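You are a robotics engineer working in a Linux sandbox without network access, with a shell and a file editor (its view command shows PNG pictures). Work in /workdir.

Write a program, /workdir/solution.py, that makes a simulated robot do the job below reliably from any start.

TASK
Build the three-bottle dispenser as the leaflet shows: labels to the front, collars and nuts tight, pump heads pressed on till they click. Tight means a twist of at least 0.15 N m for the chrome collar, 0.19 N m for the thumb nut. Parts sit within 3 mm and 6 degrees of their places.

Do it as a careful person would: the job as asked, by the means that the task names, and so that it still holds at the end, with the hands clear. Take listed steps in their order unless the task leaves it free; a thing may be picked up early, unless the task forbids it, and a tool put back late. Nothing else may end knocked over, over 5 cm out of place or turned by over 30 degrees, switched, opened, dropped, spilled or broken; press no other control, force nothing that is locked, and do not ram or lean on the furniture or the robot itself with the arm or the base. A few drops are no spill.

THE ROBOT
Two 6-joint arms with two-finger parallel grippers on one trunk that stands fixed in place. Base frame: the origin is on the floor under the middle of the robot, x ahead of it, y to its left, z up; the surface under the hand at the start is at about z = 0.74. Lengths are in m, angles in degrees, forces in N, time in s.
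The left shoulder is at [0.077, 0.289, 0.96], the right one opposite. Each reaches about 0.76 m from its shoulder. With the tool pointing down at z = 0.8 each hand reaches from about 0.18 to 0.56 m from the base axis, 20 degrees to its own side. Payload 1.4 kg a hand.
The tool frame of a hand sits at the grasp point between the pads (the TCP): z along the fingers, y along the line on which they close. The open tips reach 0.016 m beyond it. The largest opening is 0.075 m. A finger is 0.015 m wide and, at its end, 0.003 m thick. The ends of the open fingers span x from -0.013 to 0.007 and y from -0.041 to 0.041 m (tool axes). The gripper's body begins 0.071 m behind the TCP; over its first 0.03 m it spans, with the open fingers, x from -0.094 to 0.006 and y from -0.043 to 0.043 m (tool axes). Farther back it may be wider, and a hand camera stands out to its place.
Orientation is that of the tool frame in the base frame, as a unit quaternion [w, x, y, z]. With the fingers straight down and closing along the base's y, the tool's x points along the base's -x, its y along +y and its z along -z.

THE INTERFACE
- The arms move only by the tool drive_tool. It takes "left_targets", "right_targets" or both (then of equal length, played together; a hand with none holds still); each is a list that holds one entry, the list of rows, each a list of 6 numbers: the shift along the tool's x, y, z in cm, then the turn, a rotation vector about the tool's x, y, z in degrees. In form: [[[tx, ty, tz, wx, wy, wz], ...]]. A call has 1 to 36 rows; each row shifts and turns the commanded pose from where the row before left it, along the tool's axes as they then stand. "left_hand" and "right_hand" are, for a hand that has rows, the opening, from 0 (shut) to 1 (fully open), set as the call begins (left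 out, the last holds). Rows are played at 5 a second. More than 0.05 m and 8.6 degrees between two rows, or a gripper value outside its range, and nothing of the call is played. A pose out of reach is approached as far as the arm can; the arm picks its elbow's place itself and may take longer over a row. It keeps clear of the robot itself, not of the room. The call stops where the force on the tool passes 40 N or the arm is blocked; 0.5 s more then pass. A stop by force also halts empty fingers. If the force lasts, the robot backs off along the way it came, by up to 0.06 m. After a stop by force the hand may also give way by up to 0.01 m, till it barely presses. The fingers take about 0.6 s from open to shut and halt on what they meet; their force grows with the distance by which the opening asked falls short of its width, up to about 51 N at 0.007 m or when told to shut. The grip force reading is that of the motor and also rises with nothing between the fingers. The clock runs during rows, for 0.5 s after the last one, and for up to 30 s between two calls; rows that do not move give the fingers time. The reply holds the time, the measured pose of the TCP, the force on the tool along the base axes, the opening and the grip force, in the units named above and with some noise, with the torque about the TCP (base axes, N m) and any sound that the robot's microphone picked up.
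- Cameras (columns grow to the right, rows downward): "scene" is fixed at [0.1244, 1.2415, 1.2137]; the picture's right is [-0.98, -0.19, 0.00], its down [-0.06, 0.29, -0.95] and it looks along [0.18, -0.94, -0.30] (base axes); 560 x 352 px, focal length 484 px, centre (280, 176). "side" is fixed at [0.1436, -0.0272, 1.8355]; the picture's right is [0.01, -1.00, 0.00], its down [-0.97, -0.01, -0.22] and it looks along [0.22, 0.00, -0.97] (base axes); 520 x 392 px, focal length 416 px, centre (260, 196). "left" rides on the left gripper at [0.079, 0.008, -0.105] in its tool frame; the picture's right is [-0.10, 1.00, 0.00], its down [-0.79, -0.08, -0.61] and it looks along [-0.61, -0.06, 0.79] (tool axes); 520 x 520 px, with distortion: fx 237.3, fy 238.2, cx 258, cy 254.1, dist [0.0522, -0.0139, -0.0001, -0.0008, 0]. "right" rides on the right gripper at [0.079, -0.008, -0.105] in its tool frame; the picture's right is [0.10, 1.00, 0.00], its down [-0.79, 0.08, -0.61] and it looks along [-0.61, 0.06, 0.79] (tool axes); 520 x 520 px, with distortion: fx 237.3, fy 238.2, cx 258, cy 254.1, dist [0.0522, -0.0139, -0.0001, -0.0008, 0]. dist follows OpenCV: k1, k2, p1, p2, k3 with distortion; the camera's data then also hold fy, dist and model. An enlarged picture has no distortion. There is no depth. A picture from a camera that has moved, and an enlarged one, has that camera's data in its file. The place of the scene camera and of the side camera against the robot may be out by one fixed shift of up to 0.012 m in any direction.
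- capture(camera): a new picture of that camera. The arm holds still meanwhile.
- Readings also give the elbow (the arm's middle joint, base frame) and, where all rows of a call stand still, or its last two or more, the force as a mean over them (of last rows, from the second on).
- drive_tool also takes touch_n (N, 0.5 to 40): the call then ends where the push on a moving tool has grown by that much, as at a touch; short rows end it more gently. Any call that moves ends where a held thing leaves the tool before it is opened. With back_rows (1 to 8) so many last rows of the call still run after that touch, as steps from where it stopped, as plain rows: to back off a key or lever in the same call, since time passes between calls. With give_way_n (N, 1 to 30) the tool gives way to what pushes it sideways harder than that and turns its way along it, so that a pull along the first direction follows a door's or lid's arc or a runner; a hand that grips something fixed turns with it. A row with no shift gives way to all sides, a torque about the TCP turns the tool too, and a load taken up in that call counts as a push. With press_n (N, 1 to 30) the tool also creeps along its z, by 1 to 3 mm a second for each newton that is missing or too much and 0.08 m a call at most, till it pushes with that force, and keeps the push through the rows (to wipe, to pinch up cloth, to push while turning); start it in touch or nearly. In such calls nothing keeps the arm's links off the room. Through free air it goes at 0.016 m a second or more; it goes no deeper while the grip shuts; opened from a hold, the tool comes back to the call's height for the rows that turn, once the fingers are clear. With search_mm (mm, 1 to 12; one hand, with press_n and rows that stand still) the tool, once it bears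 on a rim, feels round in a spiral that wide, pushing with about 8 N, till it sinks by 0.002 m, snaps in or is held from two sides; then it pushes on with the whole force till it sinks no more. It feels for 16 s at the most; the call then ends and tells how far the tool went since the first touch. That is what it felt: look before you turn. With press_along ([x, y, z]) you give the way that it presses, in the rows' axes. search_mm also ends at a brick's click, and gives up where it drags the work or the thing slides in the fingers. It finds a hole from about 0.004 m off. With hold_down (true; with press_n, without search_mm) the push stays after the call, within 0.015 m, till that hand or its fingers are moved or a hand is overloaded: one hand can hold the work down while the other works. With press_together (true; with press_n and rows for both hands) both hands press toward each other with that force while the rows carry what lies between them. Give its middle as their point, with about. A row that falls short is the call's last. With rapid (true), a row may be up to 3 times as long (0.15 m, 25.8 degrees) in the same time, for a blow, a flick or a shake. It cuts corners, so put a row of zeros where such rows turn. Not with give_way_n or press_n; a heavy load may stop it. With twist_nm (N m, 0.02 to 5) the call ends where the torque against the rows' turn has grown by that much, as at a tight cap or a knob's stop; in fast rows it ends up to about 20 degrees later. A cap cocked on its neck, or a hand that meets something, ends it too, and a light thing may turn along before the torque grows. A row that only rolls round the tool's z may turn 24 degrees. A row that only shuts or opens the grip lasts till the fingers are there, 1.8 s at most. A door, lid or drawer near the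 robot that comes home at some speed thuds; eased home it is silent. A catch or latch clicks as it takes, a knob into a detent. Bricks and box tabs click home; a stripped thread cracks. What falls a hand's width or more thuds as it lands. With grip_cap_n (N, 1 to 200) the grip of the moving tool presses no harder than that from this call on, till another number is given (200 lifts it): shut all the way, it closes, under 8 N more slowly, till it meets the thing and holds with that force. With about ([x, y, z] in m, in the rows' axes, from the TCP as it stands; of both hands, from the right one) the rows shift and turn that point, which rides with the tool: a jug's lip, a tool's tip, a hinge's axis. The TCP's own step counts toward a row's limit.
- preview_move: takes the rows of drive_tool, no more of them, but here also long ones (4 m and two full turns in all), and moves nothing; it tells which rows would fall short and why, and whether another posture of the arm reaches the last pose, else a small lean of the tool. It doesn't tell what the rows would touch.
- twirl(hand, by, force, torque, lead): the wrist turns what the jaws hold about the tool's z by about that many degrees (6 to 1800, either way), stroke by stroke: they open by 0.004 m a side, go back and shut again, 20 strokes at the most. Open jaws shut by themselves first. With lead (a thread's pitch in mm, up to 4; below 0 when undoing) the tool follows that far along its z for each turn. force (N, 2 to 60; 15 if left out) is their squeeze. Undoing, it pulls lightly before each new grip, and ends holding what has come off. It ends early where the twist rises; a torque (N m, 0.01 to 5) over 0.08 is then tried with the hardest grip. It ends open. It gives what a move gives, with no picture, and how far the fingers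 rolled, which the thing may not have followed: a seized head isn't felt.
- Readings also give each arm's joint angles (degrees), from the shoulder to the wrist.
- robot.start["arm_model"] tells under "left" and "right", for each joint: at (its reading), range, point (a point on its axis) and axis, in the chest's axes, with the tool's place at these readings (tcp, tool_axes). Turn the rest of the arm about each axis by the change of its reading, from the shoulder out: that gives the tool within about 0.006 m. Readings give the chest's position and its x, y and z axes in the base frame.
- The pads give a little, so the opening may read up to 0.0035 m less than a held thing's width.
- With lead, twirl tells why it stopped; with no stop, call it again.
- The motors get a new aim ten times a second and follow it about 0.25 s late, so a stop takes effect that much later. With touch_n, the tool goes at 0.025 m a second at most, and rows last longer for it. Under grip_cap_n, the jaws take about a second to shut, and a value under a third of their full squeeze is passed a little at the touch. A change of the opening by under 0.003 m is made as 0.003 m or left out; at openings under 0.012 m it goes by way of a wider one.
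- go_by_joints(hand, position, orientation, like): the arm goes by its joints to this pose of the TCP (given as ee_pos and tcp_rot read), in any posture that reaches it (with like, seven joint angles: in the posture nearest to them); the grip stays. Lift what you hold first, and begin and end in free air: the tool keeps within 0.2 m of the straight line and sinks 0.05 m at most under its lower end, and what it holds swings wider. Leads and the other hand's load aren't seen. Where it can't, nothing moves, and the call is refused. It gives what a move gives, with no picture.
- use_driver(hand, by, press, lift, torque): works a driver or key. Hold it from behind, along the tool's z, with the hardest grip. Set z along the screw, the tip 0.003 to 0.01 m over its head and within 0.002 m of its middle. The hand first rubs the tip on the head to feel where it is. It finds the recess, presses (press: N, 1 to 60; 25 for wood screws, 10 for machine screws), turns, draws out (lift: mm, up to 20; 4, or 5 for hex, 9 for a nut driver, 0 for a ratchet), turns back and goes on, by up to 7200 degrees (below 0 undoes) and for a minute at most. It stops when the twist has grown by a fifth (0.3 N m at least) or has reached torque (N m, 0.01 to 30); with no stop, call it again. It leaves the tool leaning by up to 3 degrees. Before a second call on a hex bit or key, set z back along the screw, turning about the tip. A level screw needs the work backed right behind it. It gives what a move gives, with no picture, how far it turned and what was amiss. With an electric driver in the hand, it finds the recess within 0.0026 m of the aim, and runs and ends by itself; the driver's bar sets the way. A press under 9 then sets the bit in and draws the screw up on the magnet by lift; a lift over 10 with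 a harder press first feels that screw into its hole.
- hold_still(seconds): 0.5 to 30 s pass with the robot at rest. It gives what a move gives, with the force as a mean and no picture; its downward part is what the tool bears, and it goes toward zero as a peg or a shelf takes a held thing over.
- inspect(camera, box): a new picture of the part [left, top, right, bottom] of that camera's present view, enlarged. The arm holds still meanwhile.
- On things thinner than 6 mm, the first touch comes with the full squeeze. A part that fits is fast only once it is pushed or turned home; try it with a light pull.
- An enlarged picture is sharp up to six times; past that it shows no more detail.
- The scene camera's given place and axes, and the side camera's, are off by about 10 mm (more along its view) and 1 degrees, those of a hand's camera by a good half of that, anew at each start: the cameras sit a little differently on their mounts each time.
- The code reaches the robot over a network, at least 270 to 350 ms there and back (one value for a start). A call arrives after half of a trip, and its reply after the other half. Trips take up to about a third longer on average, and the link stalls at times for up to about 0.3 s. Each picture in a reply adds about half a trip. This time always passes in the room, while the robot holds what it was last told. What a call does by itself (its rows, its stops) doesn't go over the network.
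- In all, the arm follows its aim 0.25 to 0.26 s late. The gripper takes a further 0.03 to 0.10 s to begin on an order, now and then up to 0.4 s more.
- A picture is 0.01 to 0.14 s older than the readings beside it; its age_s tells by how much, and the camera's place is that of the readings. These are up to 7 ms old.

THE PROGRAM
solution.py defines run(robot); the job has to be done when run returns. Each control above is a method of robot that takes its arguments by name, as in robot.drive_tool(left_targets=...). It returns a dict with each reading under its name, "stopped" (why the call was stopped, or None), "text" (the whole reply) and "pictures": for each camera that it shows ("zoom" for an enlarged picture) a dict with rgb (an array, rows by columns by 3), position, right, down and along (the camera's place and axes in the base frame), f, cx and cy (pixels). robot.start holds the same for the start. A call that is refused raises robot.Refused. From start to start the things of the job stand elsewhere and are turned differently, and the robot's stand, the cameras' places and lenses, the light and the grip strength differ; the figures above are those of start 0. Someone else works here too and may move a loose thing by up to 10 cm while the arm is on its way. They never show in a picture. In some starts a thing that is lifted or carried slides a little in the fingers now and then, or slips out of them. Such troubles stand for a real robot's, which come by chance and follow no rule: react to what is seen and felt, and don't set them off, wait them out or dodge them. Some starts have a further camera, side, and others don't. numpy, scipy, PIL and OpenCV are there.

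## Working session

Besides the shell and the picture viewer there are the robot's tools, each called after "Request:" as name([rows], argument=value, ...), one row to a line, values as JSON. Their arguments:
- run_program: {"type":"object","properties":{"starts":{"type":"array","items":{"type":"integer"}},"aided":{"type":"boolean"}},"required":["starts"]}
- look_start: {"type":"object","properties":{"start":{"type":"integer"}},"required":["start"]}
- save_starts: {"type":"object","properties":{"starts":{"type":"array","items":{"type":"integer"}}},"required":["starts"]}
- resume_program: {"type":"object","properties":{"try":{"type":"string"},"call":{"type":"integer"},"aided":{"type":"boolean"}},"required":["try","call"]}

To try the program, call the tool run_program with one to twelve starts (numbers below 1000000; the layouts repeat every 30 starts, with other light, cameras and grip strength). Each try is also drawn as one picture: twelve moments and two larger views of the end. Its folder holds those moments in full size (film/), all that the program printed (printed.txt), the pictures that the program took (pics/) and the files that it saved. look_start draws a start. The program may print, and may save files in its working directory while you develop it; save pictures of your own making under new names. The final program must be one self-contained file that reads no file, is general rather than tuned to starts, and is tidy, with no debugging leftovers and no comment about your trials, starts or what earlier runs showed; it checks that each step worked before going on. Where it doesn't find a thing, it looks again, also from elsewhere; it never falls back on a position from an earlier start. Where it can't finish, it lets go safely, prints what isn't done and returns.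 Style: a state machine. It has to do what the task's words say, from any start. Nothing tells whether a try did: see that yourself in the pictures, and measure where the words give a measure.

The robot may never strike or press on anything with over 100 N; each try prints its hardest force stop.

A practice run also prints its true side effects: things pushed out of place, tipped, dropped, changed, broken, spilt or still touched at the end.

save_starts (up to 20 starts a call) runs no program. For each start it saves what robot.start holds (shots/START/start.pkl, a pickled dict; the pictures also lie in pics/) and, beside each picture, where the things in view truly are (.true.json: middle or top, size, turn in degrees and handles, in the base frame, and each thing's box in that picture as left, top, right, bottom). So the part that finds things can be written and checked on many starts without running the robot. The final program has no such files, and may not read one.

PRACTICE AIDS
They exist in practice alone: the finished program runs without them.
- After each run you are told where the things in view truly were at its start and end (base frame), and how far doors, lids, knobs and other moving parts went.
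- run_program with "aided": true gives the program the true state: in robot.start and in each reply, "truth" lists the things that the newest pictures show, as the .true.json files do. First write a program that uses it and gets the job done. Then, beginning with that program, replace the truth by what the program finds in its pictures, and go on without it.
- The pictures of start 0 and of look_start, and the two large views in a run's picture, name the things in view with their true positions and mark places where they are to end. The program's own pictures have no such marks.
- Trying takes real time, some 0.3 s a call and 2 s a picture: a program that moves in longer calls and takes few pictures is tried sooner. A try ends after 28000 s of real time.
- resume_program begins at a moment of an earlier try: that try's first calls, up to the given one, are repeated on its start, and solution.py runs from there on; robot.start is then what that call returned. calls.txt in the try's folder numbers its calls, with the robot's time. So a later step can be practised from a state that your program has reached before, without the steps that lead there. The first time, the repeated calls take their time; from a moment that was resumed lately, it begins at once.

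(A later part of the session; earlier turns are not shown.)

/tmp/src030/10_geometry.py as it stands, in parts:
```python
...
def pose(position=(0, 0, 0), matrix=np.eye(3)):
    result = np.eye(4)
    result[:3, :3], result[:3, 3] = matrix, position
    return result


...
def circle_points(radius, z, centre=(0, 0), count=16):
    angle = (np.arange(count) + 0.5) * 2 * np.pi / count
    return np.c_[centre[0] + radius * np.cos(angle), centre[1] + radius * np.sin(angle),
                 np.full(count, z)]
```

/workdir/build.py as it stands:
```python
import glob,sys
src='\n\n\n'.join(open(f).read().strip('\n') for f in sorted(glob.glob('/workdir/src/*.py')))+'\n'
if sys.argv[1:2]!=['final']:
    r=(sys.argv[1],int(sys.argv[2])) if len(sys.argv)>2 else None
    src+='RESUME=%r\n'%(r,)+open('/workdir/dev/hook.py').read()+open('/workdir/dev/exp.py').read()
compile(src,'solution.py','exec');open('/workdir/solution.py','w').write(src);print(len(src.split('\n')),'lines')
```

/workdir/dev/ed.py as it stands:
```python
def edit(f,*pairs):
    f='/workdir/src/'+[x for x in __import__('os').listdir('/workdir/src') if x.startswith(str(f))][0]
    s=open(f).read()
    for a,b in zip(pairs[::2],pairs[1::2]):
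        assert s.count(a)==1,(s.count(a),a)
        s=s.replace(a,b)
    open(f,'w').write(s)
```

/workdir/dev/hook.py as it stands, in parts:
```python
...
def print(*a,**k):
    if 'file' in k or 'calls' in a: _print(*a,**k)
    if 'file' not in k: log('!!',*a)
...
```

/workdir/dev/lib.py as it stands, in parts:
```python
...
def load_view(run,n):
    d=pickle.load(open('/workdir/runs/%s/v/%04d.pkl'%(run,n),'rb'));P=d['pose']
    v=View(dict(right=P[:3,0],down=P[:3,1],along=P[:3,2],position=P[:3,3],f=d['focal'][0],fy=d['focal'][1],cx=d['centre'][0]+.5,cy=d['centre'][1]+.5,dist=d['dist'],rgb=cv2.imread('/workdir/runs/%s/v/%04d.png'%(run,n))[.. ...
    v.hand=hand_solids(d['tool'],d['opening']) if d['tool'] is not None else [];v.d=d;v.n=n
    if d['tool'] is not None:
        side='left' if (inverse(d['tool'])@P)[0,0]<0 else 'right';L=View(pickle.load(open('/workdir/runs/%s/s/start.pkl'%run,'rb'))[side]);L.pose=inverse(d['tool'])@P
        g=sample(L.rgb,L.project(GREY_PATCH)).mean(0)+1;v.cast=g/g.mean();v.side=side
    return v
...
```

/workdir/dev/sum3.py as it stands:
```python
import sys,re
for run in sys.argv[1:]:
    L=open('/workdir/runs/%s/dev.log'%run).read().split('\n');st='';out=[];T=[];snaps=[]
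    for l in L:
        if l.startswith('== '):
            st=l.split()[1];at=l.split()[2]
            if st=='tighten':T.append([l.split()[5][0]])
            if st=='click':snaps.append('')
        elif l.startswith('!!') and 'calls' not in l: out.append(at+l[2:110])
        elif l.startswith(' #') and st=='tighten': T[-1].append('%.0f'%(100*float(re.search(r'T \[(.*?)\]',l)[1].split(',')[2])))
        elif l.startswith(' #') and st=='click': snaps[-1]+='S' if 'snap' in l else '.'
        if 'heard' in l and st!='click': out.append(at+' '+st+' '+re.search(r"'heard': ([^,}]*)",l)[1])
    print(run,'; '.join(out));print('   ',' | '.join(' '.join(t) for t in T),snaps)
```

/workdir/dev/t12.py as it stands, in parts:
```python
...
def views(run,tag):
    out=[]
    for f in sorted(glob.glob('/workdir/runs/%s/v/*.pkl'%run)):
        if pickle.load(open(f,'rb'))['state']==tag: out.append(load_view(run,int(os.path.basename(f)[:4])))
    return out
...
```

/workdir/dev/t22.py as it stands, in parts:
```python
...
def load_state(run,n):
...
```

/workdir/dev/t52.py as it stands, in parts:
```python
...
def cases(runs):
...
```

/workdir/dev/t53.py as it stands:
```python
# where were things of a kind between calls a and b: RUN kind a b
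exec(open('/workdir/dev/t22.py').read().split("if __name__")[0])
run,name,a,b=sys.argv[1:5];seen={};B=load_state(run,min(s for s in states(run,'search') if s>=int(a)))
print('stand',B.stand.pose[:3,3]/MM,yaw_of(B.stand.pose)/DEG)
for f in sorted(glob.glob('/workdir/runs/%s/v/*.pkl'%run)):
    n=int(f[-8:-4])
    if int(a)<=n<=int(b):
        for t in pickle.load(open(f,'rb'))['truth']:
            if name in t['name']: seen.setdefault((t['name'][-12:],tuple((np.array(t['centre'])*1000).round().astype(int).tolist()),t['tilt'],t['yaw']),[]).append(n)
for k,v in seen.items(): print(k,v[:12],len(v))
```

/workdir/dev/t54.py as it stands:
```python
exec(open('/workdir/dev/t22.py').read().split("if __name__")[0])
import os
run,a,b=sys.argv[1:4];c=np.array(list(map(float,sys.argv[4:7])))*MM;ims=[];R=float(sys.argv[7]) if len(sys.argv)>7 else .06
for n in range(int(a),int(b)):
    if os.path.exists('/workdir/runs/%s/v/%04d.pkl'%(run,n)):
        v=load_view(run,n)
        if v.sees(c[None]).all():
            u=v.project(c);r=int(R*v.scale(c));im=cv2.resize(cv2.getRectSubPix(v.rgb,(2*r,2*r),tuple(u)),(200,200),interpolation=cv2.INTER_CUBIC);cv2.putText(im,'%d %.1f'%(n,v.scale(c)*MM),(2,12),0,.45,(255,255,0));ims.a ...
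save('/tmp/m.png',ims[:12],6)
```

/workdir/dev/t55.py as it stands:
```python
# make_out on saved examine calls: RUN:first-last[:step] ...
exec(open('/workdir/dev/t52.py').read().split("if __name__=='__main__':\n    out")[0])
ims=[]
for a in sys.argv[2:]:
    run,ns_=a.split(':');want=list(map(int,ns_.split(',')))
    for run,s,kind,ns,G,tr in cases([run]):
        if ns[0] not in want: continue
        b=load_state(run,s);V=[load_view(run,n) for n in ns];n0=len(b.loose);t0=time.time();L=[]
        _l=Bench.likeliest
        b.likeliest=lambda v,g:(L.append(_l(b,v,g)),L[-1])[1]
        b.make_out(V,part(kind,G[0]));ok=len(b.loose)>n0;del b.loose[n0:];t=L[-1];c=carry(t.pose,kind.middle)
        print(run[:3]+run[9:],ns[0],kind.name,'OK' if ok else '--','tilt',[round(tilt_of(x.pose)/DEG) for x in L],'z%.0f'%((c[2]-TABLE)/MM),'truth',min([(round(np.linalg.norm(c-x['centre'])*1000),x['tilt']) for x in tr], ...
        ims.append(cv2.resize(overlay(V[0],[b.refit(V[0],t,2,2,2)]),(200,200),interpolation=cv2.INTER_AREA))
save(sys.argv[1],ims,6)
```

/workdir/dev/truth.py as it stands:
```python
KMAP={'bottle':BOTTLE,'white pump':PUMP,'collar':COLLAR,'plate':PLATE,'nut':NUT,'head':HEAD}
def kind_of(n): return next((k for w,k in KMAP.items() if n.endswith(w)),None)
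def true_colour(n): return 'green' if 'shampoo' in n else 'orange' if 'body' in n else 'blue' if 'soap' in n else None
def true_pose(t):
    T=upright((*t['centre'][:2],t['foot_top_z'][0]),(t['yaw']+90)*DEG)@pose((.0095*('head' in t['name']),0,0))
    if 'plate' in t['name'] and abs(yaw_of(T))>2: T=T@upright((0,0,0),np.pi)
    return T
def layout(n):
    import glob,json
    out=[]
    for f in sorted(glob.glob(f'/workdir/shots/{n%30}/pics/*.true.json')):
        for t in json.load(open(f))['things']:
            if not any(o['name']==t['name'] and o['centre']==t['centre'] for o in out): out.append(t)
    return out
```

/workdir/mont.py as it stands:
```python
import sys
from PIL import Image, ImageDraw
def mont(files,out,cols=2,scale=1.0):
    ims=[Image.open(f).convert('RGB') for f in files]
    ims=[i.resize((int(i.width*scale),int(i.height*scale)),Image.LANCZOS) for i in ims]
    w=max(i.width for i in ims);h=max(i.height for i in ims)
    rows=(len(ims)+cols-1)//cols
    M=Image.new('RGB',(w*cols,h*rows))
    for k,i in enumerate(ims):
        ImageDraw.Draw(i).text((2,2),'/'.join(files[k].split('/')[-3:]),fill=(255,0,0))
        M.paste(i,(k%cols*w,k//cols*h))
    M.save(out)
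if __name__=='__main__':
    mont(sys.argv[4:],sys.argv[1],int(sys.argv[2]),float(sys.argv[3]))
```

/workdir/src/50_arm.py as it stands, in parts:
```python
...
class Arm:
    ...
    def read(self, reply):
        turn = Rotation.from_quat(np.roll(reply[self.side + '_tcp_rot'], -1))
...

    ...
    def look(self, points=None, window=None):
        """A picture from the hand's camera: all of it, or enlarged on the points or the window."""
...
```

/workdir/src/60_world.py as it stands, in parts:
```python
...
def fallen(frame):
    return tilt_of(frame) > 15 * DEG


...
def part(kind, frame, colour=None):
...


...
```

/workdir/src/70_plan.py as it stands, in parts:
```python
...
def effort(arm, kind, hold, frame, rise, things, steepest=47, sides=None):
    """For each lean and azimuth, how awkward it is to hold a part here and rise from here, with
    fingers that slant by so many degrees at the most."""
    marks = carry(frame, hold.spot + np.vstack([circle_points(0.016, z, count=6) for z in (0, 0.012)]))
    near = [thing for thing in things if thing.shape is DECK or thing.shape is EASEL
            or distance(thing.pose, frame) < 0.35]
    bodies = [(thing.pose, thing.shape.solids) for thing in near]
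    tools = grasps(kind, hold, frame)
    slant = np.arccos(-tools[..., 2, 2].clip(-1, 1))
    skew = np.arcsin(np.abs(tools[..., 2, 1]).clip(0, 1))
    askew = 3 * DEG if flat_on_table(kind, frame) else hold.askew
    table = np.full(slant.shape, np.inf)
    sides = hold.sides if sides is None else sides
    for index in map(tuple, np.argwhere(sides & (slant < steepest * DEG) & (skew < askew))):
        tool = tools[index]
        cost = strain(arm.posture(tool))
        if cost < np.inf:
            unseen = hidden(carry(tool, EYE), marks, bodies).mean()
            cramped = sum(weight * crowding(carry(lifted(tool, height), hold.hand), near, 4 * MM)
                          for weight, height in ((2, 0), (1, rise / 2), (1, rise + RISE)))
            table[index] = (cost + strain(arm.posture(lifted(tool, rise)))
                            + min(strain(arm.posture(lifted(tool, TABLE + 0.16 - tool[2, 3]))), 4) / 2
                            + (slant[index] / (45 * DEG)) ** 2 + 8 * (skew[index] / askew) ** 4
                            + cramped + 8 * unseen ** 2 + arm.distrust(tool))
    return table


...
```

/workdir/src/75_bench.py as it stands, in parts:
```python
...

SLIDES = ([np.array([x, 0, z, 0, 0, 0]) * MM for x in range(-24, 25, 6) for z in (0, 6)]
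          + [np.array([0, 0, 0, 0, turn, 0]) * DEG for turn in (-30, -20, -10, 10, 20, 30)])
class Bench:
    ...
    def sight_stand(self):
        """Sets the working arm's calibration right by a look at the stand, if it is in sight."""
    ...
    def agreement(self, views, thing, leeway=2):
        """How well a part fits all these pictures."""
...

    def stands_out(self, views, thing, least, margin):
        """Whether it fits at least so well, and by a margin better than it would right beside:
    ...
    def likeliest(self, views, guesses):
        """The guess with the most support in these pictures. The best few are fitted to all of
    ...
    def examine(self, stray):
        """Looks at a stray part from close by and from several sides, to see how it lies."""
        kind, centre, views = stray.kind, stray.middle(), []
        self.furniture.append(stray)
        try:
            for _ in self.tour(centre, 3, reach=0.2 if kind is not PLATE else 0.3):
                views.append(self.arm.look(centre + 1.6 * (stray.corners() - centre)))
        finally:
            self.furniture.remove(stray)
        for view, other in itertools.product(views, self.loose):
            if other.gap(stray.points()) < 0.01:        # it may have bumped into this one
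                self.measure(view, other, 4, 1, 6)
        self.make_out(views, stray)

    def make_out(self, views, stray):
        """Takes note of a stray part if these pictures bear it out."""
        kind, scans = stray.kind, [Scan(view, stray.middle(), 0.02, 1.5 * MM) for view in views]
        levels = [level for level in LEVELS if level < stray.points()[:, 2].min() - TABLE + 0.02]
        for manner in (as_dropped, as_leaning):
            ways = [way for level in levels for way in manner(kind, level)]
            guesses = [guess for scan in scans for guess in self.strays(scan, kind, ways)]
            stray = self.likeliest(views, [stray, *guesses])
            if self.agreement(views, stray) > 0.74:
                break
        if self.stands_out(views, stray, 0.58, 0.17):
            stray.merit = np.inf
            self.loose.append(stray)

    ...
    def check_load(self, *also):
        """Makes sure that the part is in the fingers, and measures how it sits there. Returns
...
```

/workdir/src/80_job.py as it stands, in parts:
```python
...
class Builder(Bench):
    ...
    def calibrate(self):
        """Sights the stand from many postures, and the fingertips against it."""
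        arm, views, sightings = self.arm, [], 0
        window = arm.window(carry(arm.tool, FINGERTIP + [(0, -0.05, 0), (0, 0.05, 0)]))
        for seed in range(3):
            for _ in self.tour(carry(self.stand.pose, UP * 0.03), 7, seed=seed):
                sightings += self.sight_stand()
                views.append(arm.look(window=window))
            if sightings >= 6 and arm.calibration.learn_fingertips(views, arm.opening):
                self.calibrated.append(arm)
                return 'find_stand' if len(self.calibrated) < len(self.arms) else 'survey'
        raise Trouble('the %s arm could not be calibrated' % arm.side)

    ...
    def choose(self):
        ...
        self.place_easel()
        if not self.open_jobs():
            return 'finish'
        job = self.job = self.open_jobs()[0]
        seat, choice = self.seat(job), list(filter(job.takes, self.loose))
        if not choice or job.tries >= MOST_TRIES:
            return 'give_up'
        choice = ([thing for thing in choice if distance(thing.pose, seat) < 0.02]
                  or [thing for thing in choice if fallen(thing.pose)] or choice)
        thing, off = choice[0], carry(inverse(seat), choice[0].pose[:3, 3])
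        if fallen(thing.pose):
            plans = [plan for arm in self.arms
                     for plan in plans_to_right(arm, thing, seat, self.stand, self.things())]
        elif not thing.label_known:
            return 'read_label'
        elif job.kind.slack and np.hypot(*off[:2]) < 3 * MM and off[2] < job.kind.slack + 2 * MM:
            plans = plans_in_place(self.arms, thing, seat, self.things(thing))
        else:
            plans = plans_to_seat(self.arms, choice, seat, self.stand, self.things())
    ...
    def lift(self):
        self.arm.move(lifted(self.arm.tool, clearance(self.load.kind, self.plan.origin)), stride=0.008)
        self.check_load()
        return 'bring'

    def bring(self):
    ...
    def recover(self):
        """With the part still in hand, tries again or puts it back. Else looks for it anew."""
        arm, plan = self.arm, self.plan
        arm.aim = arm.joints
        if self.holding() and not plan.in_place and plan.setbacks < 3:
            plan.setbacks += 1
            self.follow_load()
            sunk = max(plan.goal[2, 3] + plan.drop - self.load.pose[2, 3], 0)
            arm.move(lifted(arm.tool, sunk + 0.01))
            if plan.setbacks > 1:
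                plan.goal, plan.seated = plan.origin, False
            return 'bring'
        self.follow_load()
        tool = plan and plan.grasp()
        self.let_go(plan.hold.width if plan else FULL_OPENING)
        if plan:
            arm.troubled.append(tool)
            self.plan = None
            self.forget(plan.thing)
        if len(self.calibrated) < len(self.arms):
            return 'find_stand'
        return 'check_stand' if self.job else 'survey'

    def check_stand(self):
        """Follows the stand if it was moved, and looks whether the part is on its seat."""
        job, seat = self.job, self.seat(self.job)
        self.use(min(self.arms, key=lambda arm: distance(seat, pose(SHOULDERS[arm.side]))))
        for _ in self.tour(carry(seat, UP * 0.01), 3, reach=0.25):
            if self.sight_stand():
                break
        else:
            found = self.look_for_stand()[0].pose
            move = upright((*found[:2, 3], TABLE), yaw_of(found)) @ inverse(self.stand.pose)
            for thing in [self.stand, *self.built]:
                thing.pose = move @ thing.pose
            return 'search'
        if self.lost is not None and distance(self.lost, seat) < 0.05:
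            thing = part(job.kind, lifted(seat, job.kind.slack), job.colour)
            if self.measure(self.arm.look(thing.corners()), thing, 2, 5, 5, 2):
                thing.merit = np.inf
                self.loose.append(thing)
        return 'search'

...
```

```bash
cd /workdir; for r in 31 38 42 46; do echo "-- $r"; awk '/^== /{s=$3" "$6} /^!!/{print s,$0}' runs/031_start$r/dev.log | grep -v 'bring: dropped' | sed 's/!! //' | cut -c1-80 | tr '\n' ';' ; echo; done; cat dev/exp_noscrew.py; grep -m1 -B6 -A3 'hardest at' runs/031_start31/dev.log | cut -c1-170; python3 dev/t53.py 031_start42 head 900 1151 | tail -8
```

```text
-- 31
@78 bottle DROP at [-66. 122.  37.];@248 pump DROP at [  75. -283.   13.];@343 collar DROP at [ -92. -260.   16.];@421 collar DROP at [  20. -120.  155.];@556 plate DROP at [ 98. 301.  27.];@615 nut DROP at [-132.  -27.   27.];@692 nut bring: the left hand did not arrive (stopped in row 6 (left hand): the ;@739 nut DROP at [-119. -261.   43.];@837 head DROP at [ -80. -129.   13.];@841 head bring: the right hand did not arrive (stopped in row 9 (right hand): t;@857 head approach: the head is not where it was;@892 head calls 892 time 2775.4 real 3045;
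-- 38
@104 bottle DROP at [-132.    3.   35.];@235 pump DROP at [ 64. -77.  31.];@303 collar DROP at [-83. -95.  62.];@402 collar DROP at [106. -68. 123.];@507 collar DROP at [ 64. -69. 125.];@618 plate DROP at [ 73.  66. 116.];@682 nut DROP at [-69.  64. 132.];@725 nut DROP at [ -55. -262.   32.];@770 head DROP at [-101.   -2.   73.];@873 head DROP at [-91. -45.  27.];@920 head DROP at [-59. -59. 118.];@962 head calls 962 time 2925.9 real 3219;
-- 42
@283 collar DROP at [  8. -96. 146.];@412 collar insert: the collar does not go down;@466 nut DROP at [-106.   32.   36.];@489 nut bring: the left hand did not arrive (stopped in row 11 (left hand): the;@503 nut approach: the nut is not where it was;@600 nut DROP at [  14. -204.   96.];@712 head DROP at [ 117. -152.   61.];@812 head bring: the right hand did not arrive (stopped in row 13 (right hand): ;@1151 head GAVE UP head at -62 mm;@1151 head calls 1151 time 4866.1 real 7458;
-- 46
@88 bottle bring: the left hand did not arrive (stopped in row 34 (left hand): t;@220 bottle DROP at [-116.   44.   16.];@285 pump DROP at [ 54. -24.  54.];@310 pump align: the stand is not where it was;@356 collar DROP at [ 99. -42. 110.];@487 collar DROP at [  48. -263.   48.];@622 nut DROP at [-86.  73.  71.];@654 nut approach: the nut is not where it was;@700 head DROP at [85.  6. 72.];@752 head DROP at [-54. -36. 118.];@779 head bring: the left hand did not arrive (stopped in row 8 (left hand): the;@838 head approach: the head is not where it was;@853 head approach: the head is not where it was;@871 head approach: the head is not where it was;@888 head approach: the head is not where it was;@905 head approach: no clear way for the right hand;@920 head approach: the head is not where it was;@937 head approach: the head is not where it was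;@954 head approach: the head is not where it was;@1007 head calls 1007 time 3323.2 real 3701;
def experiment(b): return Dev.t>3000
Builder.unhand=lambda s:'release'
Builder.click=lambda s:'release'
def x_done(s,thing):
    if thing in s.loose: s.loose.remove(thing)
    s.built.append(thing);s.job.thing=thing;thing.pose=lifted(s.seat(s.job),thing.kind.slack);return 'choose'
_verify=Builder.verify
def x_verify(s):
    if s.plan.seated and s.plan.slack: s.sight_stand();return x_done(s,s.plan.thing)
    return _verify(s)
Builder.verify=x_verify
 #840 2567s r n5 [0. 0. 0.] grip=200 open=0 F [-0.3 -0.1  0.7] T [0.0, 0.0, 0.0] w24.2 f57   
!! DROP at [ -80. -129.   13.]
!! bring: dropped
== recover @840 2567s real2816 head 0
 #841 2571s r n14 [ -83.5   -3.1 -106.7]  F [ 0.4 -0.2 -1.1] T [0.0, -0.02, 0.01] w24.2 f57   
== bring @841 2571s real2819 head 0
 #842 2574s r n23 [-105.5   67.6   82.4]  F [1.  1.6 0.3] T [-0.03, 0.03, -0.03] w0.0 f44 in row 9: the force on the tool passed its limit at 40 N (the readings are from 
!! bring: the right hand did not arrive (stopped in row 9 (right hand): the force on the tool passed its limit at 40 N (the readings are from after the stop); the command
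== recover @842 2574s real2822 head 0
 #843 2575s r n2 [0. 0. 0.] grip=200 open=0.48 F [1.3 1.  0.3] T [-0.01, 0.01, 0.03] w35.9 f0  {'stops so far': '1, the hardest at 40 N'} Traceback (most recent call last):
  File "/workdir/dev/t53.py", line 3, in <module>
    run,name,a,b=sys.argv[1:5];seen={};B=load_state(run,min(s for s in states(run,'search') if s>=int(a)))
                                                        ~~~^^^^^^^^^^^^^^^^^^^^^^^^^^^^^^^^^^^^^^^^^^^^^^
ValueError: min() iterable argument is empty
```

```bash
cd /workdir; python3 dev/t53.py 031_start42 head 712 1151 | cut -c1-110 | tail -12; python3 dev/t54.py 031_start42 815 900 508 -119 750 .07; cp /tmp/m.png /tmp/m1.png; awk '/^== approach/{b=""} {b=b"\n"$0} /^== search @8[12][0-9]/{print b;exit}' runs/031_start42/dev.log | cut -c1-140; python3 dev/t53.py 031_start46 head 752 1007 | cut -c1-90 | head -40
```

```text
('pump head', (493, -125, 750), 77, 137.0) [818, 821, 823, 825, 828, 830, 832, 834, 837, 839, 841, 843] 148
('pump head', (340, -178, 764), 0, -51.0) [1114] 1
('pump head', (413, 109, 890), 1, -90.0) [1116, 1117] 2
('pump head', (411, 112, 886), 1, -90.0) [1119, 1120] 2
('pump head', (412, 113, 881), 1, -91.0) [1122, 1125, 1127, 1129, 1133, 1135, 1136, 1138, 1139, 1141, 1142, 11
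('pump head', (372, -256, 764), 0, -96.0) [1133] 1
('pump head', (410, 47, 894), 1, -90.0) [1135, 1136] 2
('pump head', (508, -119, 750), 90, 127.0) [1135, 1136, 1138, 1139, 1141, 1142, 1144, 1145, 1148, 1151] 10
('pump head', (411, 51, 892), 0, -90.0) [1138, 1139] 2
('pump head', (410, 50, 888), 0, -90.0) [1141, 1142] 2
('pump head', (412, 52, 892), 1, -90.0) [1144, 1145] 2
('pump head', (410, 51, 880), 0, -91.0) [1148, 1151] 2

== approach @805 2392s real3021 head 62 right pitch/roll [30.  0.] az30 seat cost1.4
 #806 2399s r n29 [ 187.8 -474.7   14.1] open=0.533 F [-0.2  0.1  0.8] T [0.0, 0.0, 0.04] w39.4 f0   
  v807 head q0.97 n172 sh1.00 d [ 1.6 -1.1 -0.2  0.   0.   0.5] at [  28.4 -409.    -0. ] tilt0.0 yaw-19.9 vs truth [-7.1  3.4 -0. ] yaw 0 (
== grip @807 2399s real3025 head 62
 #808 2403s r n11 [ 9.7 -4.8 21.9]  F [-0.4  0.   1. ] T [0.05, 0.05, -0.01] w39.4 f0   
  v809 head q0.96 n170 sh1.00 d [-0.  -0.1 -0.4  0.   0.  -0. ] at [  28.4 -409.1   -0.4] tilt0.0 yaw-20.0 vs truth [-7.1  3.3 -0.4] yaw 0 (
 #810 2406s r n5 [0. 0. 0.] grip=200 open=0 F [-1.  -0.3  2.3] T [0.02, 0.04, 0.04] w24.2 f57   
== lift @810 2406s real3030 head 62
 #811 2407s r n4 [ -9.5   0.3 -12.7]  F [ 0.2 -0.2 -1.2] T [0.01, -0.02, 0.01] w24.2 f57   
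  v812 head q0.97 n136 sh0.80 d [-0.2  0.1 -0.3 -0.3  0.2 -0.7] at [  31.3 -410.1   14.3] tilt0.7 yaw-20.6 vs truth [-7.3  3.3  1.3] yaw -1 
== bring @812 2407s real3033 head 62
 #813 2412s r n32 [-185.2  487.2  -13. ]  F [-0.8 -1.   0.2] T [0.02, -0.01, -0.01] w0.0 f44 in row 13: the held thing left the tool  
!! bring: the right hand did not arrive (stopped in row 13 (right hand): the held thing left the tool; the commanded pose is now the measure
== recover @813 2412s real3037 head 62
 #814 2413s r n2 [0. 0. 0.] grip=200 open=0.48 F [-0.1 -0.2 -0. ] T [0.02, 0.01, 0.0] w35.9 f0   
 #815 2415s r n7 [-22.5   1.3 -33.5]  F [ 0.4  0.  -1. ] T [0.0, -0.01, 0.01] w35.9 f0   
== check_stand @815 2415s real3039 head 62
 #816 2422s r n27 [ 128.6 -370.4 -215.2] open=1 F [ 0.7 -0.4  0.4] T [0.02, 0.0, 0.03] w74.9 f0   
 #817 2427s l n22 [ -96.4 -288.9    8.2] open=1 F [ 1.1 -0.7  0.1] T [0.04, 0.0, 0.04] w74.9 f0   
  v818 STAND q0.73 n220 sh0.64 d [ 0.2  0.3  0.1  0.  -0.   0. ] at [0.2 0.3 0.1] tilt0.0 yaw-0.7 
== search @818 2427s real3047 head 62
stand [441.63 -13.57 740.  ] -4.391012796831945
('pump head', (310, -112, 759), 0, -110.0) [752] 1
('pump head', (495, 9, 750), 0, -94.0) [752, 761, 763, 765, 767, 769, 773, 775, 779, 786, 
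('pump head', (410, 61, 882), 1, -90.0) [752, 761, 763, 765, 767, 769, 773, 775, 779, 786,
('pump head', (366, -53, 758), 90, 8.0) [761, 763, 765, 767, 769, 773] 6
('pump head', (365, -52, 758), 90, 8.0) [775] 1
('pump head', (365, -53, 772), 89, 10.0) [779] 1
('pump head', (335, 237, 750), 77, -14.0) [786, 789, 791, 793, 796, 798, 800] 7
('pump head', (336, 237, 765), 77, -15.0) [803] 1
('pump head', (369, 299, 777), 26, -30.0) [805] 1
('pump head', (369, 299, 755), 25, -30.0) [807] 1
('pump head', (361, 306, 750), 0, -31.0) [811, 813, 815, 818, 820, 822, 824] 7
('pump head', (361, 306, 762), 0, -31.0) [827] 1
('pump head', (406, 3, 892), 0, -90.0) [829, 830] 2
('pump head', (410, 0, 895), 0, -90.0) [832, 833] 2
('pump head', (410, 0, 881), 1, -90.0) [835, 838] 2
('pump head', (417, 0, 876), 35, -82.0) [841] 1
('pump head', (406, 2, 875), 40, -89.0) [845, 847, 849, 851, 853] 5
('pump head', (406, 1, 875), 40, -89.0) [856] 1
('pump head', (406, 2, 874), 45, -93.0) [861, 863, 865, 867, 869, 871] 6
('pump head', (406, -4, 876), 45, -94.0) [873] 1
('pump head', (406, 4, 876), 47, -89.0) [877, 879, 881, 883, 885, 888] 6
('pump head', (408, -1, 878), 47, -80.0) [890] 1
('pump head', (408, 5, 878), 49, -78.0) [895, 897, 899, 901, 903, 905, 909, 911, 913, 915,
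('pump head', (408, 1, 878), 50, -76.0) [922] 1
('pump head', (408, 5, 878), 50, -74.0) [927, 929, 931, 933, 935, 937] 6
('pump head', (409, 1, 876), 50, -80.0) [939] 1
('pump head', (408, 3, 876), 48, -79.0) [943, 945, 947, 949, 951, 954] 6
('pump head', (409, -1, 879), 48, -74.0) [956] 1
('pump head', (408, 4, 878), 50, -74.0) [961, 963, 965, 967, 969, 972, 974, 977, 979, 981,
('pump head', (495, 8, 760), 1, -94.0) [977] 1
('pump head', (372, 300, 769), 2, -69.0) [979] 1
('pump head', (372, 298, 751), 4, -68.0) [981] 1
('pump head', (372, 297, 750), 0, -67.0) [984, 986, 988, 990] 4
('pump head', (373, 296, 764), 0, -67.0) [993] 1
('pump head', (407, -58, 893), 0, -90.0) [995, 996] 2
('pump head', (413, -65, 898), 1, -90.0) [998, 999] 2
('pump head', (410, -63, 897), 0, -90.0) [1001, 1002] 2
('pump head', (410, -62, 880), 0, -90.0) [1004, 1007] 2
```

View /tmp/m.png

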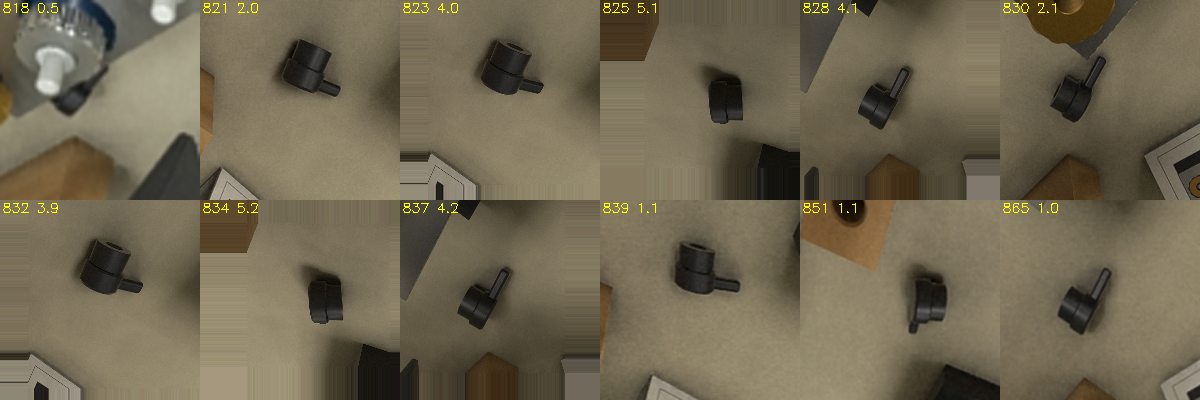

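```bash
cd /workdir; grep -E '^  v82[358] head' runs/031_start42/dev.log | tail -32 | cut -c1-125 | awk 'NR<=14'; grep -E '^  v82[1358] found' runs/031_start42/dev.log | cut -c1-260; python3 dev/t55.py /tmp/m.png 031_start42:823,832 2>&1 | tail -2
```

```text
  v825 head q0.53 n90 sh1.00 d [ 3.1  2.   1.2  2.9 -0.2 -0.1] at [  94.5 -182.    15.5] tilt102.7 yaw-66.9 
  v828 head q0.64 n141 sh1.00 d [-0.   0.   0.   0.1 -0.1 -0. ] at [  91.4 -183.7   14.7] tilt102.1 yaw-63.4 
  v823 head q0.87 n186 sh1.00 d [ 0.2 -1.3 -0.8 -0.5  0.3  0.2] at [  63.7 -188.8    9.5] tilt77.3 yaw-96.6 vs truth [-6.8 -0
  v825 head q0.90 n167 sh1.00 d [ 0.   0.1 -0.   0.   0.   0. ] at [  63.5 -187.4   10.1] tilt76.9 yaw-96.3 vs truth [-7.   1
  v828 head q0.52 n111 sh1.00 d [ 0.7  1.1  1.5 -0.4  2.6 -2. ] at [  63.9 -186.1   12.1] tilt79.5 yaw-98.4 vs truth [-6.6  2
  v823 head q0.87 n186 sh1.00 d [ 0.2 -1.3 -0.8 -0.5  0.3  0.2] at [  63.7 -188.8    9.5] tilt77.3 yaw-96.6 vs truth [-6.8 -0
  v825 head q0.90 n167 sh1.00 d [ 0.   0.1 -0.   0.   0.   0. ] at [  63.5 -187.4   10.1] tilt76.9 yaw-96.3 vs truth [-7.   1
  v828 head q0.52 n111 sh1.00 d [ 0.7  1.1  1.5 -0.4  2.6 -2. ] at [  63.9 -186.1   12.1] tilt79.5 yaw-98.4 vs truth [-6.6  2
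  v823 head q0.41 n89 sh1.00 d [-0.9 -1.1 -0.7 -2.1  1.3  3.4] at [  73.2 -184.8   10. ] tilt78.6 yaw-94.4 vs truth [ 2.7  3.
  v825 head q0.57 n106 sh1.00 d [ 1.1 -0.5 -0.   1.2 -1.9 -2.3] at [  74.  -183.5    9.6] tilt74.8 yaw-97.9 vs truth [ 3.6  5
  v828 head q0.72 n156 sh1.00 d [-2.5 -0.3 -1.2  0.1  1.5 -1. ] at [  70.6 -183.5    9.1] tilt78.4 yaw-97.1 vs truth [ 0.2  5
  v823 head q0.34 n72 sh1.00 d [-0.9  0.6 -0.1 -0.3 -1.5 -0.3] at [  66.5 -176.9    9.8] tilt75.5 yaw-97.0 vs truth [-3.8 11.
  v825 head q0.45 n66 sh1.00 d [-3.4 -1.3 -1.7  1.6 -3.5 -1.4] at [  63.8 -178.7    7.6] tilt73.1 yaw-97.0 vs truth [-6.6 10.
  v828 head q0.67 n147 sh1.00 d [ 1.8  0.6 -0.2  0.1  1.6 -0.8] at [  69.1 -176.8   10.2] tilt78.4 yaw-96.9 vs truth [-1.3 11
  v821 found [('head', '', 27, [469.0, -62.0], 0), ('head', '', 32, [476.0, -72.0], 94), ('head', '', 29, [476.0, 9.0], 92), ('head', '', 17, [477.0, -33.0], 92), ('head', '', 38, [605.0, -117.0], 104), ('head', '', 19, [477.0, -25.0], 88), ('head', '', 35, [4
  v823 found [('head', '', 25, [488.0, -134.0], 0), ('head', '', 28, [492.0, -142.0], 88), ('head', '', 137, [480.0, -132.0], 77), ('head', '', 35, [490.0, -143.0], 90), ('head', '', 35, [495.0, -121.0], 95), ('head', '', 41, [488.0, -134.0], 156), ('head', ''
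  v825 found [('head', '', 20, [492.0, -143.0], 91), ('head', '', 137, [479.0, -131.0], 77), ('head', '', 28, [489.0, -128.0], 87), ('head', '', 46, [489.0, -130.0], 174), ('head', '', 25, [489.0, -131.0], 174)]
  v828 found [('head', '', 124, [488.0, -134.0], 78), ('head', '', 25, [498.0, -141.0], 85)]
  v823 found [('head', '', 25, [488.0, -134.0], 0), ('head', '', 31, [494.0, -128.0], 24), ('head', '', 22, [493.0, -132.0], 23), ('head', '', 29, [491.0, -135.0], 18), ('head', '', 36, [494.0, -133.0], 27), ('head', '', 28, [496.0, -131.0], 24), ('head', '', 
  v825 found [('head', '', 36, [493.0, -133.0], 26), ('head', '', 23, [489.0, -131.0], 46), ('head', '', 21, [491.0, -131.0], 57), ('head', '', 131, [479.0, -131.0], 77), ('head', '', 23, [487.0, -125.0], 81), ('head', '', 37, [487.0, -129.0], 88), ('head', ''
  v828 found [('head', '', 35, [507.0, -132.0], 41), ('head', '', 28, [506.0, -126.0], 40), ('head', '', 31, [507.0, -136.0], 55), ('head', '', 24, [498.0, -140.0], 91), ('head', '', 34, [493.0, -99.0], 105), ('head', '', 40, [496.0, -137.0], 127), ('head', ''
  v821 found [('head', '', 27, [469.0, -62.0], 0), ('head', '', 50, [476.0, -87.0], 91), ('head', '', 36, [475.0, -26.0], 92), ('head', '', 39, [475.0, -9.0], 92), ('head', '', 40, [477.0, -30.0], 92), ('head', '', 34, [477.0, -43.0], 92), ('head', '', 33, [44
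03142 823 head -- tilt [77, 77] z10 truth (7, 77) m0.68 out0.00 71s
03142 832 head -- tilt [77, 77] z9 truth (8, 77) m0.69 out0.00 73s
```

```bash
cd /workdir; awk '/^== approach @838/{p=1} /^== search/{if(p)exit} p' runs/031_start46/dev.log | cut -c1-160; grep -E '^== approach @(8[5-9]|9)[0-9]+ ' runs/031_start46/dev.log | cut -c13-; awk '/^== approach @654/{p=1} /^== recover/{if(p)exit} p' runs/031_start46/dev.log | cut -c1-160;  awk '/^== approach @503/{p=1} /^== recover/{if(p)exit} p' runs/031_start42/dev.log | cut -c1-160; awk '/^== approach @857/{p=1} /^== recover/{if(p)exit} p' runs/031_start31/dev.log | cut -c1-160; V=runs/031_start46/v; python3 mont.py /tmp/m.png 6 0.4 $V/0841.jpg $V/0856.jpg $V/0873.jpg $(ls $V/065[5-7].jpg runs/031_start42/v/050[4-6].jpg runs/031_start31/v/08{58,59,60}.jpg 2>/dev/null)
```

```text
== approach @838 2593s real2813 head -62 right pitch/roll [30.  0.] az0 seat cost14.4
 #839 2602s l n29 [213.4 421.6 -77.9] open=1 F [0.6 0.1 0.7] T [-0.01, -0.01, 0.07] w75.0 f0   
 #840 2609s r n33 [-14.8 517.3 163.1] open=0.533 F [-1.6  0.5  9.2] T [-0.19, 0.51, 0.0] w39.6 f0   
  v841 head q0.00 n0 sh0.00 d [0. 0. 0. 0. 0. 0.] at [84.3  7.9 -1.2] tilt0.0 yaw-8.5 
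!! approach: the head is not where it was
== recover @841 2609s real2827 head -62
 #842 2611s r n2 [0. 0. 0.] grip=200 open=0.48 F [-2.8 -0.1  9.1] T [-0.18, 0.48, -0.08] w35.4 f0   
 #843 2613s r n6 [-21.9   2.4 -32.8]  F [ 0.1  0.7 -0.9] T [0.01, 0.03, 0.03] w35.4 f0   
== check_stand @843 2613s real2836 head -62
 #844 2618s r n17 [  29.7  -32.9 -187.5] open=1 F [2.  1.7 0.9] T [0.04, 0.04, 0.04] w74.5 f0   
  v845 STAND q0.73 n194 sh0.59 d [-0.4  0.8  0.4  0.1 -0.   0.1] at [-0.5  0.8  0.4] tilt0.1 yaw-4.3 
@853 2644s real2899 head -62 left pitch/roll [30.  0.] az0 seat cost14.1
@871 2758s real3010 head -62 right pitch/roll [30.  0.] az0 seat cost17.1
@888 2837s real3098 head -62 left pitch/roll [30.  0.] az0 seat cost17.4
@905 2916s real3187 head -62 right pitch/roll [23.  0.] az0 seat cost19.6
@920 2993s real3282 head -62 left pitch/roll [30.  0.] az0 seat cost20.8
@937 3076s real3386 head -62 right pitch/roll [30.  0.] az0 seat cost22.8
@954 3158s real3492 head -62 left pitch/roll [30.  0.] az0 seat cost23.7
@969 3207s real3582 head -62 left pitch/roll [-30.   0.] az75 STOPOVER cost23.8
@986 3286s real3636 head -62 left pitch/roll [23.  0.] az-30 seat cost1.3
== approach @654 1984s real2092 nut -116 right pitch/roll [0. 0.] az75 seat cost3.0
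 #655 1993s l n25 [-59.2 394.  -77.4] open=1 F [0.9 0.4 1.1] T [-0.02, 0.0, -0.05] w75.0 f0   
 #656 1999s r n27 [-30.6 232.4 200.7] open=0.531 F [0.1 0.1 0.8] T [0.01, 0.05, 0.0] w40.0 f0   
  v657 nut q0.02 n2 sh1.00 d [ 0.1 -1.5 -0.5  0.   0.   0. ] at [-168.4 -268.2   -0.8] tilt0.0 yaw0.0 
!! approach: the nut is not where it was
== approach @503 1330s real1710 nut 116 left pitch/roll [-134.    0.] az75 STOPOVER cost10.0
 #504 1365s l n17 [55.5 33.6 77.4] open=0.531 F [0.  0.  0.9] T [0.0, 0.01, 0.02] w40.2 f0   
  v505 nut q0.00 n0 sh1.00 d [0. 0. 0. 0. 0. 0.] at [-96.7 -11.1  11.6] tilt179.8 yaw-159.5 
!! approach: the nut is not where it was
== approach @857 2629s real2897 head 0 left pitch/roll [30.  0.] az0 seat cost1.6
 #858 2661s r n30 [-190.4 -488.7  -17.6] open=1 F [ 1.6 -1.2  0.6] T [0.08, 0.03, -0.01] w74.9 f0  {'stops so far': '1, the hardest at 40 N'} 
 #859 2668s l n31 [  25.6 -495.3  187.4] open=0.533 F [-0.4 -0.2  0.8] T [-0.02, -0.04, 0.0] w40.2 f0  {'stops so far': '1, the hardest at 40 N'} 
  v860 head q0.01 n1 sh1.00 d [ 0.8 -0.2  1.3  0.   0.   0. ] at [-100.5  -74.2   -0.2] tilt0.0 yaw-9.5 
!! approach: the head is not where it was
```

View /tmp/m.png

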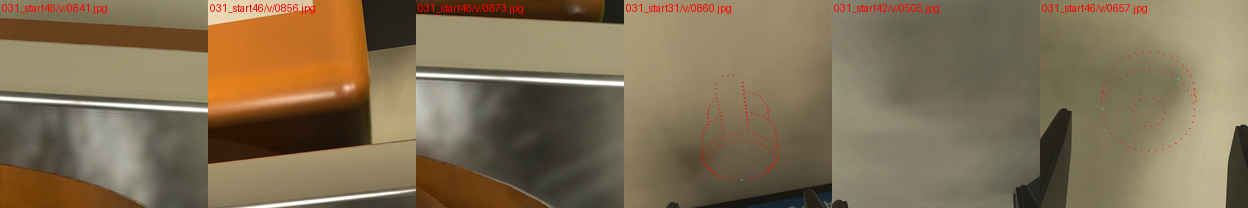

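```bash
cd /workdir; cat > /tmp/e.py <<'E'
exec(open('/workdir/dev/ed.py').read())
edit(70,'+ cramped + 8 * unseen ** 2 + arm','+ cramped + 8 * unseen ** 2 + 50 * unseen ** 8 + arm')
edit(75,'''                views.append(self.arm.look(centre + 1.6''','''                self.sight_stand()
                views.append(self.arm.look(centre + 1.6''',
'''        if self.stands_out(views, stray, 0.58, 0.17):
''','''        if self.stands_out(views, stray, 0.58, 0.17) or any(
                self.stands_out(pair, stray, 0.66, 0.24) for pair in itertools.combinations(views, 2)):
''','"""Takes note of a stray part if these pictures bear it out."""','"""Takes note of a stray part if these pictures bear it out, or two of them do so clearly."""')
edit(80,'''                  or [thing for thing in choice if fallen(thing.pose)] or choice)
''','''                  or [thing for thing in choice if fallen(thing.pose)]
                  or [thing for thing in choice if thing.merit == EXAMINED] or choice)
''','thing.merit = np.inf','thing.merit = EXAMINED','''            if plan.setbacks > 1:
''','''            self.check_load()
            if plan.setbacks > 1:
''')
edit(75,'stray.merit = np.inf','stray.merit = EXAMINED','SLIDES = (','''EXAMINED = np.inf       # the merit of a stray part that was seen from close by
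SLIDES = (''')
E
python3 /tmp/e.py; export OMP_NUM_THREADS=1; cat > dev/t59.py <<'E'
# margins of the final guess in each examine call (from saved fits)
exec(open('/workdir/dev/t52.py').read().split("if __name__=='__main__':\n    out")[0])
for a in sys.argv[1:]:
    run,ns_=a.split(':');want=list(map(int,ns_.split(',')))
    for run,s,kind,ns,G,tr in cases([run]):
        if ns[0] not in want or len(ns)<2: continue
        b=load_state(run,s);V=[load_view(run,n) for n in ns];t=b.likeliest(V,[part(kind,g) for g in G[:12]])
        sh=circle_points(max(0.55*np.ptp(kind.points,axis=0).min(),.01),0,count=8)
        print(run[4:],ns[0],' '.join('%.2f/%.2f'%(m:=b.agreement(p,t),m-max(b.agreement(p,part(kind,pose(x)@t.pose),1) for x in sh)) for p in [V,*itertools.combinations(V,2)]),flush=True)
E
timeout 560 python3 dev/t59.py 031_start42:823,832 029_start0:1061,1294,964,1253,888,810 029_start4:1481,1385 >/tmp/a.txt 2>&1 & timeout 560 python3 dev/t59.py 029_start7:1172,977,1086,1019,969,1226,1186,955,592 > /tmp/b.txt 2>&1; wait; cat /tmp/a.txt /tmp/b.txt
```

```text
start42 823 0.68/0.15 0.75/0.19 0.59/0.03 0.60/0.01
start42 832 0.69/0.14 0.75/0.24 0.60/0.03 0.62/0.00
start0 810 0.59/-0.04 0.44/-0.05 0.58/-0.05 0.61/0.01
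start0 888 0.58/-0.03 0.47/-0.04 0.59/-0.01 0.58/-0.03
start0 964 0.65/0.04 0.69/0.02 0.60/0.06 0.56/0.02
start0 1061 0.64/0.03 0.57/0.01 0.69/0.05 0.57/0.02
start0 1253 0.70/0.10 0.71/0.07 0.64/0.06 0.56/0.15
start0 1294 0.62/0.01 0.52/-0.00 0.61/-0.01 0.61/0.02
start4 1385 0.59/0.05 0.63/0.03 0.45/-0.07 0.62/0.07
start4 1481 0.61/0.06 0.57/-0.00 0.58/0.09 0.58/0.08
start7 592 0.59/0.01 0.66/0.04 0.33/-0.07 0.58/-0.02
start7 955 0.68/0.09 0.68/0.09
start7 969 0.54/0.08 0.65/0.08 0.45/0.07 0.45/0.06
start7 977 0.73/0.08 0.69/0.09 0.69/0.08 0.70/0.07
start7 1019 0.67/0.01 0.67/0.02 0.64/-0.03 0.57/0.02
start7 1086 0.71/0.10 0.68/0.10 0.67/0.09 0.68/0.06
start7 1172 0.72/0.14 0.68/0.09 0.68/0.15 0.68/0.09
start7 1186 0.69/0.12 0.69/0.12
start7 1226 0.62/-0.03 0.59/-0.03 0.59/-0.03 0.60/-0.02
```

```bash
cd /workdir; sed -i 's/self.stands_out(pair, stray, 0.66, 0.24)/self.stands_out(pair, stray, 0.72, 0.12)/' src/75_bench.py; awk '/^== approach @(39[0-9]|40[0-9])/{p=1} /^== recover @4[12]/{if(p)exit} p' runs/031_start42/dev.log | grep -v '^  v.* \(STAND\|pump\)' | cut -c1-135 | tail -22; grep '^== \(approach\|recover\|release\)' runs/031_start42/dev.log | awk '{n=substr($3,2)+0} n>280&&n<460' | cut -c4-; awk '/^== align @310/{p=1} /^== recover/{if(p)exit} p' runs/031_start46/dev.log | cut -c1-140
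```

```text
recover @286 655s real687 collar -62
approach @305 735s real832 collar -62 left pitch/roll [-134.    0.] az75 STOPOVER cost8.7
release @318 804s real883 collar -62
approach @335 881s real974 collar -62 left pitch/roll [56.  0.] az0 STOPOVER cost1.8
release @347 929s real1012 collar -62
approach @360 982s real1059 collar -62 left pitch/roll [16.  0.] az15 seat cost3.1
recover @419 1128s real1434 collar -62
release @431 1146s real1474 collar -62
approach @436 1156s real1484 plate 0 left pitch/roll [10.  4.] az-90 seat cost5.6
release @451 1190s real1526 plate 0
approach @458 1201s real1543 nut 116 left pitch/roll [16.  0.] az-75 seat cost2.8
== align @310 977s real1026 pump 0
  v311 STAND q0.86 n38 sh0.10 d [ 1.2  1.2  0.2  0.  -0.1  0.2] at [1.1 1.3 0.2] tilt0.1 yaw-4.2 
  v312 pump q0.91 n172 sh0.88 d [ 0.2 -0.   0.1 -0.3 -0.4  0.1] at [ -1.8   0.7 108.3] tilt1.1 yaw-4.4 vs truth [ 23.9 -12.7   1.3] yaw 0 (t
  v312 bottle q0.60 n55 sh0.33 d [-0.   1.4 -0.9  0.   0.   0.2] at [-0.1  1.4  5.1] tilt0.0 yaw-4.2 vs truth [ 22.6 -13.1  -0.9] yaw -4 (ti
!! align: the stand is not where it was
```

```bash
cd /workdir; awk '/^== approach @360/{p=1} /^== release @431/{if(p)exit} p' runs/031_start42/dev.log | grep -v 'STAND\|==' | sed 's/ n[0-9]* sh.* at / at /; s/yaw-*[0-9.]* vs truth//; s/ T \[.*\] w/ w/' | cut -c1-105 | awk 'NR>=7&&NR<=36 || NR>76'
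```

```text
 #367 1000s l n4 [ -3.9  -0.5 -14.4]  F [ 0.1  0.1 -0.8] w30.4 f56   
  v368 collar q0.92 at [-29.  319.   11.7] tilt0.4  [2.1 7.8 0.7] yaw 0 (tilt 0)
 #369 1008s l n29 [-229.5 -382.5  -72.9]  F [ 0.6 -0.8  0.3] w30.4 f57   
  v371 collar q0.88 at [ -3.8 -60.2 141.2] tilt0.3  [-2.2  8.3  0.2] yaw 0 (tilt 1)
  v371 pump q0.96 at [  1.  -61.2  36. ] tilt0.0  [-2.5  7.3 -0. ] yaw 0 (tilt 0)
 #372 1011s l n4 [-2.9  3.7  1.7]  F [-2.1  1.6 -0.7] w30.4 f57   
  v374 collar q0.92 at [  2.4 -63.8 140.7] tilt0.8  [-2.1  7.7 -0.3] yaw 0 (tilt 1)
  v374 pump q0.98 at [  0.9 -61.2  35.9] tilt0.0  [-2.6  7.2 -0.1] yaw 0 (tilt 0)
 #375 1014s l n4 [ 2.9 -0.   0.1]  F [-1.9  1.3 -0.3] w30.4 f57   
  v377 collar q0.88 at [  1.8 -61.5 139.6] tilt0.2  [-2.7  7.  -0.4] yaw 0 (tilt 0)
  v377 pump q0.99 at [  0.8 -61.3  35.9] tilt0.0  [-2.7  7.2 -0.1] yaw 0 (tilt 0)
 #378 1017s l n4 [ 0.9 -0.7  0.8]  F [ 0.1 -0.1  0.4] w30.4 f57   
  v380 collar q0.90 at [  1.8 -61.5 139.6] tilt0.2  [-2.7  7.  -0.4] yaw 0 (tilt 0)
  v380 pump q0.98 at [  0.8 -61.2  35.9] tilt0.0  [-2.6  7.2 -0.1] yaw 0 (tilt 0)
 #381 1020s l n4 [ 0.8 -0.7  0.8]  F [-0.8  0.5  0.6] w30.4 f57   
 #382 1025s l n23 [0. 0. 0.] press=4 F [-0.   0.   2.1] w30.4 f57   
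  v383 collar q0.91 at [ -1.6 -58.8 107. ] tilt0.3  [-2.   7.7 -0. ] yaw 0 (tilt 1)
 #384 1029s l n12 [0. 0. 0.] press=4 F [-1.   0.7  4.4] w30.4 f56   
  v385 collar q0.92 at [ -0.9 -59.1 107.1] tilt0.2  [-2.4  7.4 -0.9] yaw 0 (tilt 0)
 #386 1047s l n5 [0. 0. 0.] press=8 search=3 F [-0.2  0.2  8.4] w30.4 f57  {'the left tool went since the
 #387 1050s l n11 [0. 0. 0.] press=4 F [-1.7  1.2  5.1] w30.4 f57   
  v388 collar q0.93 at [ -1.1 -59.7 106.5] tilt1.2  [-2.5  6.8 -0.5] yaw 0 (tilt 1)
 #389 1052s l n5 [0. 0. 0.] press=1 F [-2.   1.3  2.4] w30.4 f58   
 #390 1054s l n6 [ -3.1  -0.2 -11.6]  F [-0.8  1.1 -0.7] w30.4 f57   
  v392 collar q0.89 at [ -2.1 -57.4 113.8] tilt0.6  [-2.5  7.1 -0.2] yaw 0 (tilt 0)
  v392 pump q0.97 at [ -0.2 -60.7  35.9] tilt0.0  [-3.7  8.7 -0.1] yaw 0 (tilt 3)
 #393 1058s l n4 [-3.6 -0.2  1.8]  F [-2.2  2.1 -0.6] w30.4 f57   
  v395 collar q0.91 at [  0.5 -60.6 116.2] tilt0.4  [-1.9  7.9  0.2] yaw 0 (tilt 0)
  v395 pump q0.79 at [  0.3 -61.2  36. ] tilt0.0  [-2.2  8.3 -0. ] yaw 0 (tilt 0)
 #396 1063s l n15 [0. 0. 0.] press=4 F [-0.5  0.6  3.9] w30.4 f57   
```

```bash
cd /workdir; echo "def experiment(b): return Dev.t>4200" > dev/exp.py; python3 build.py final; cp solution.py dev/final_candidate2.py; python3 build.py
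```

```text
2245 lines
2369 lines
```

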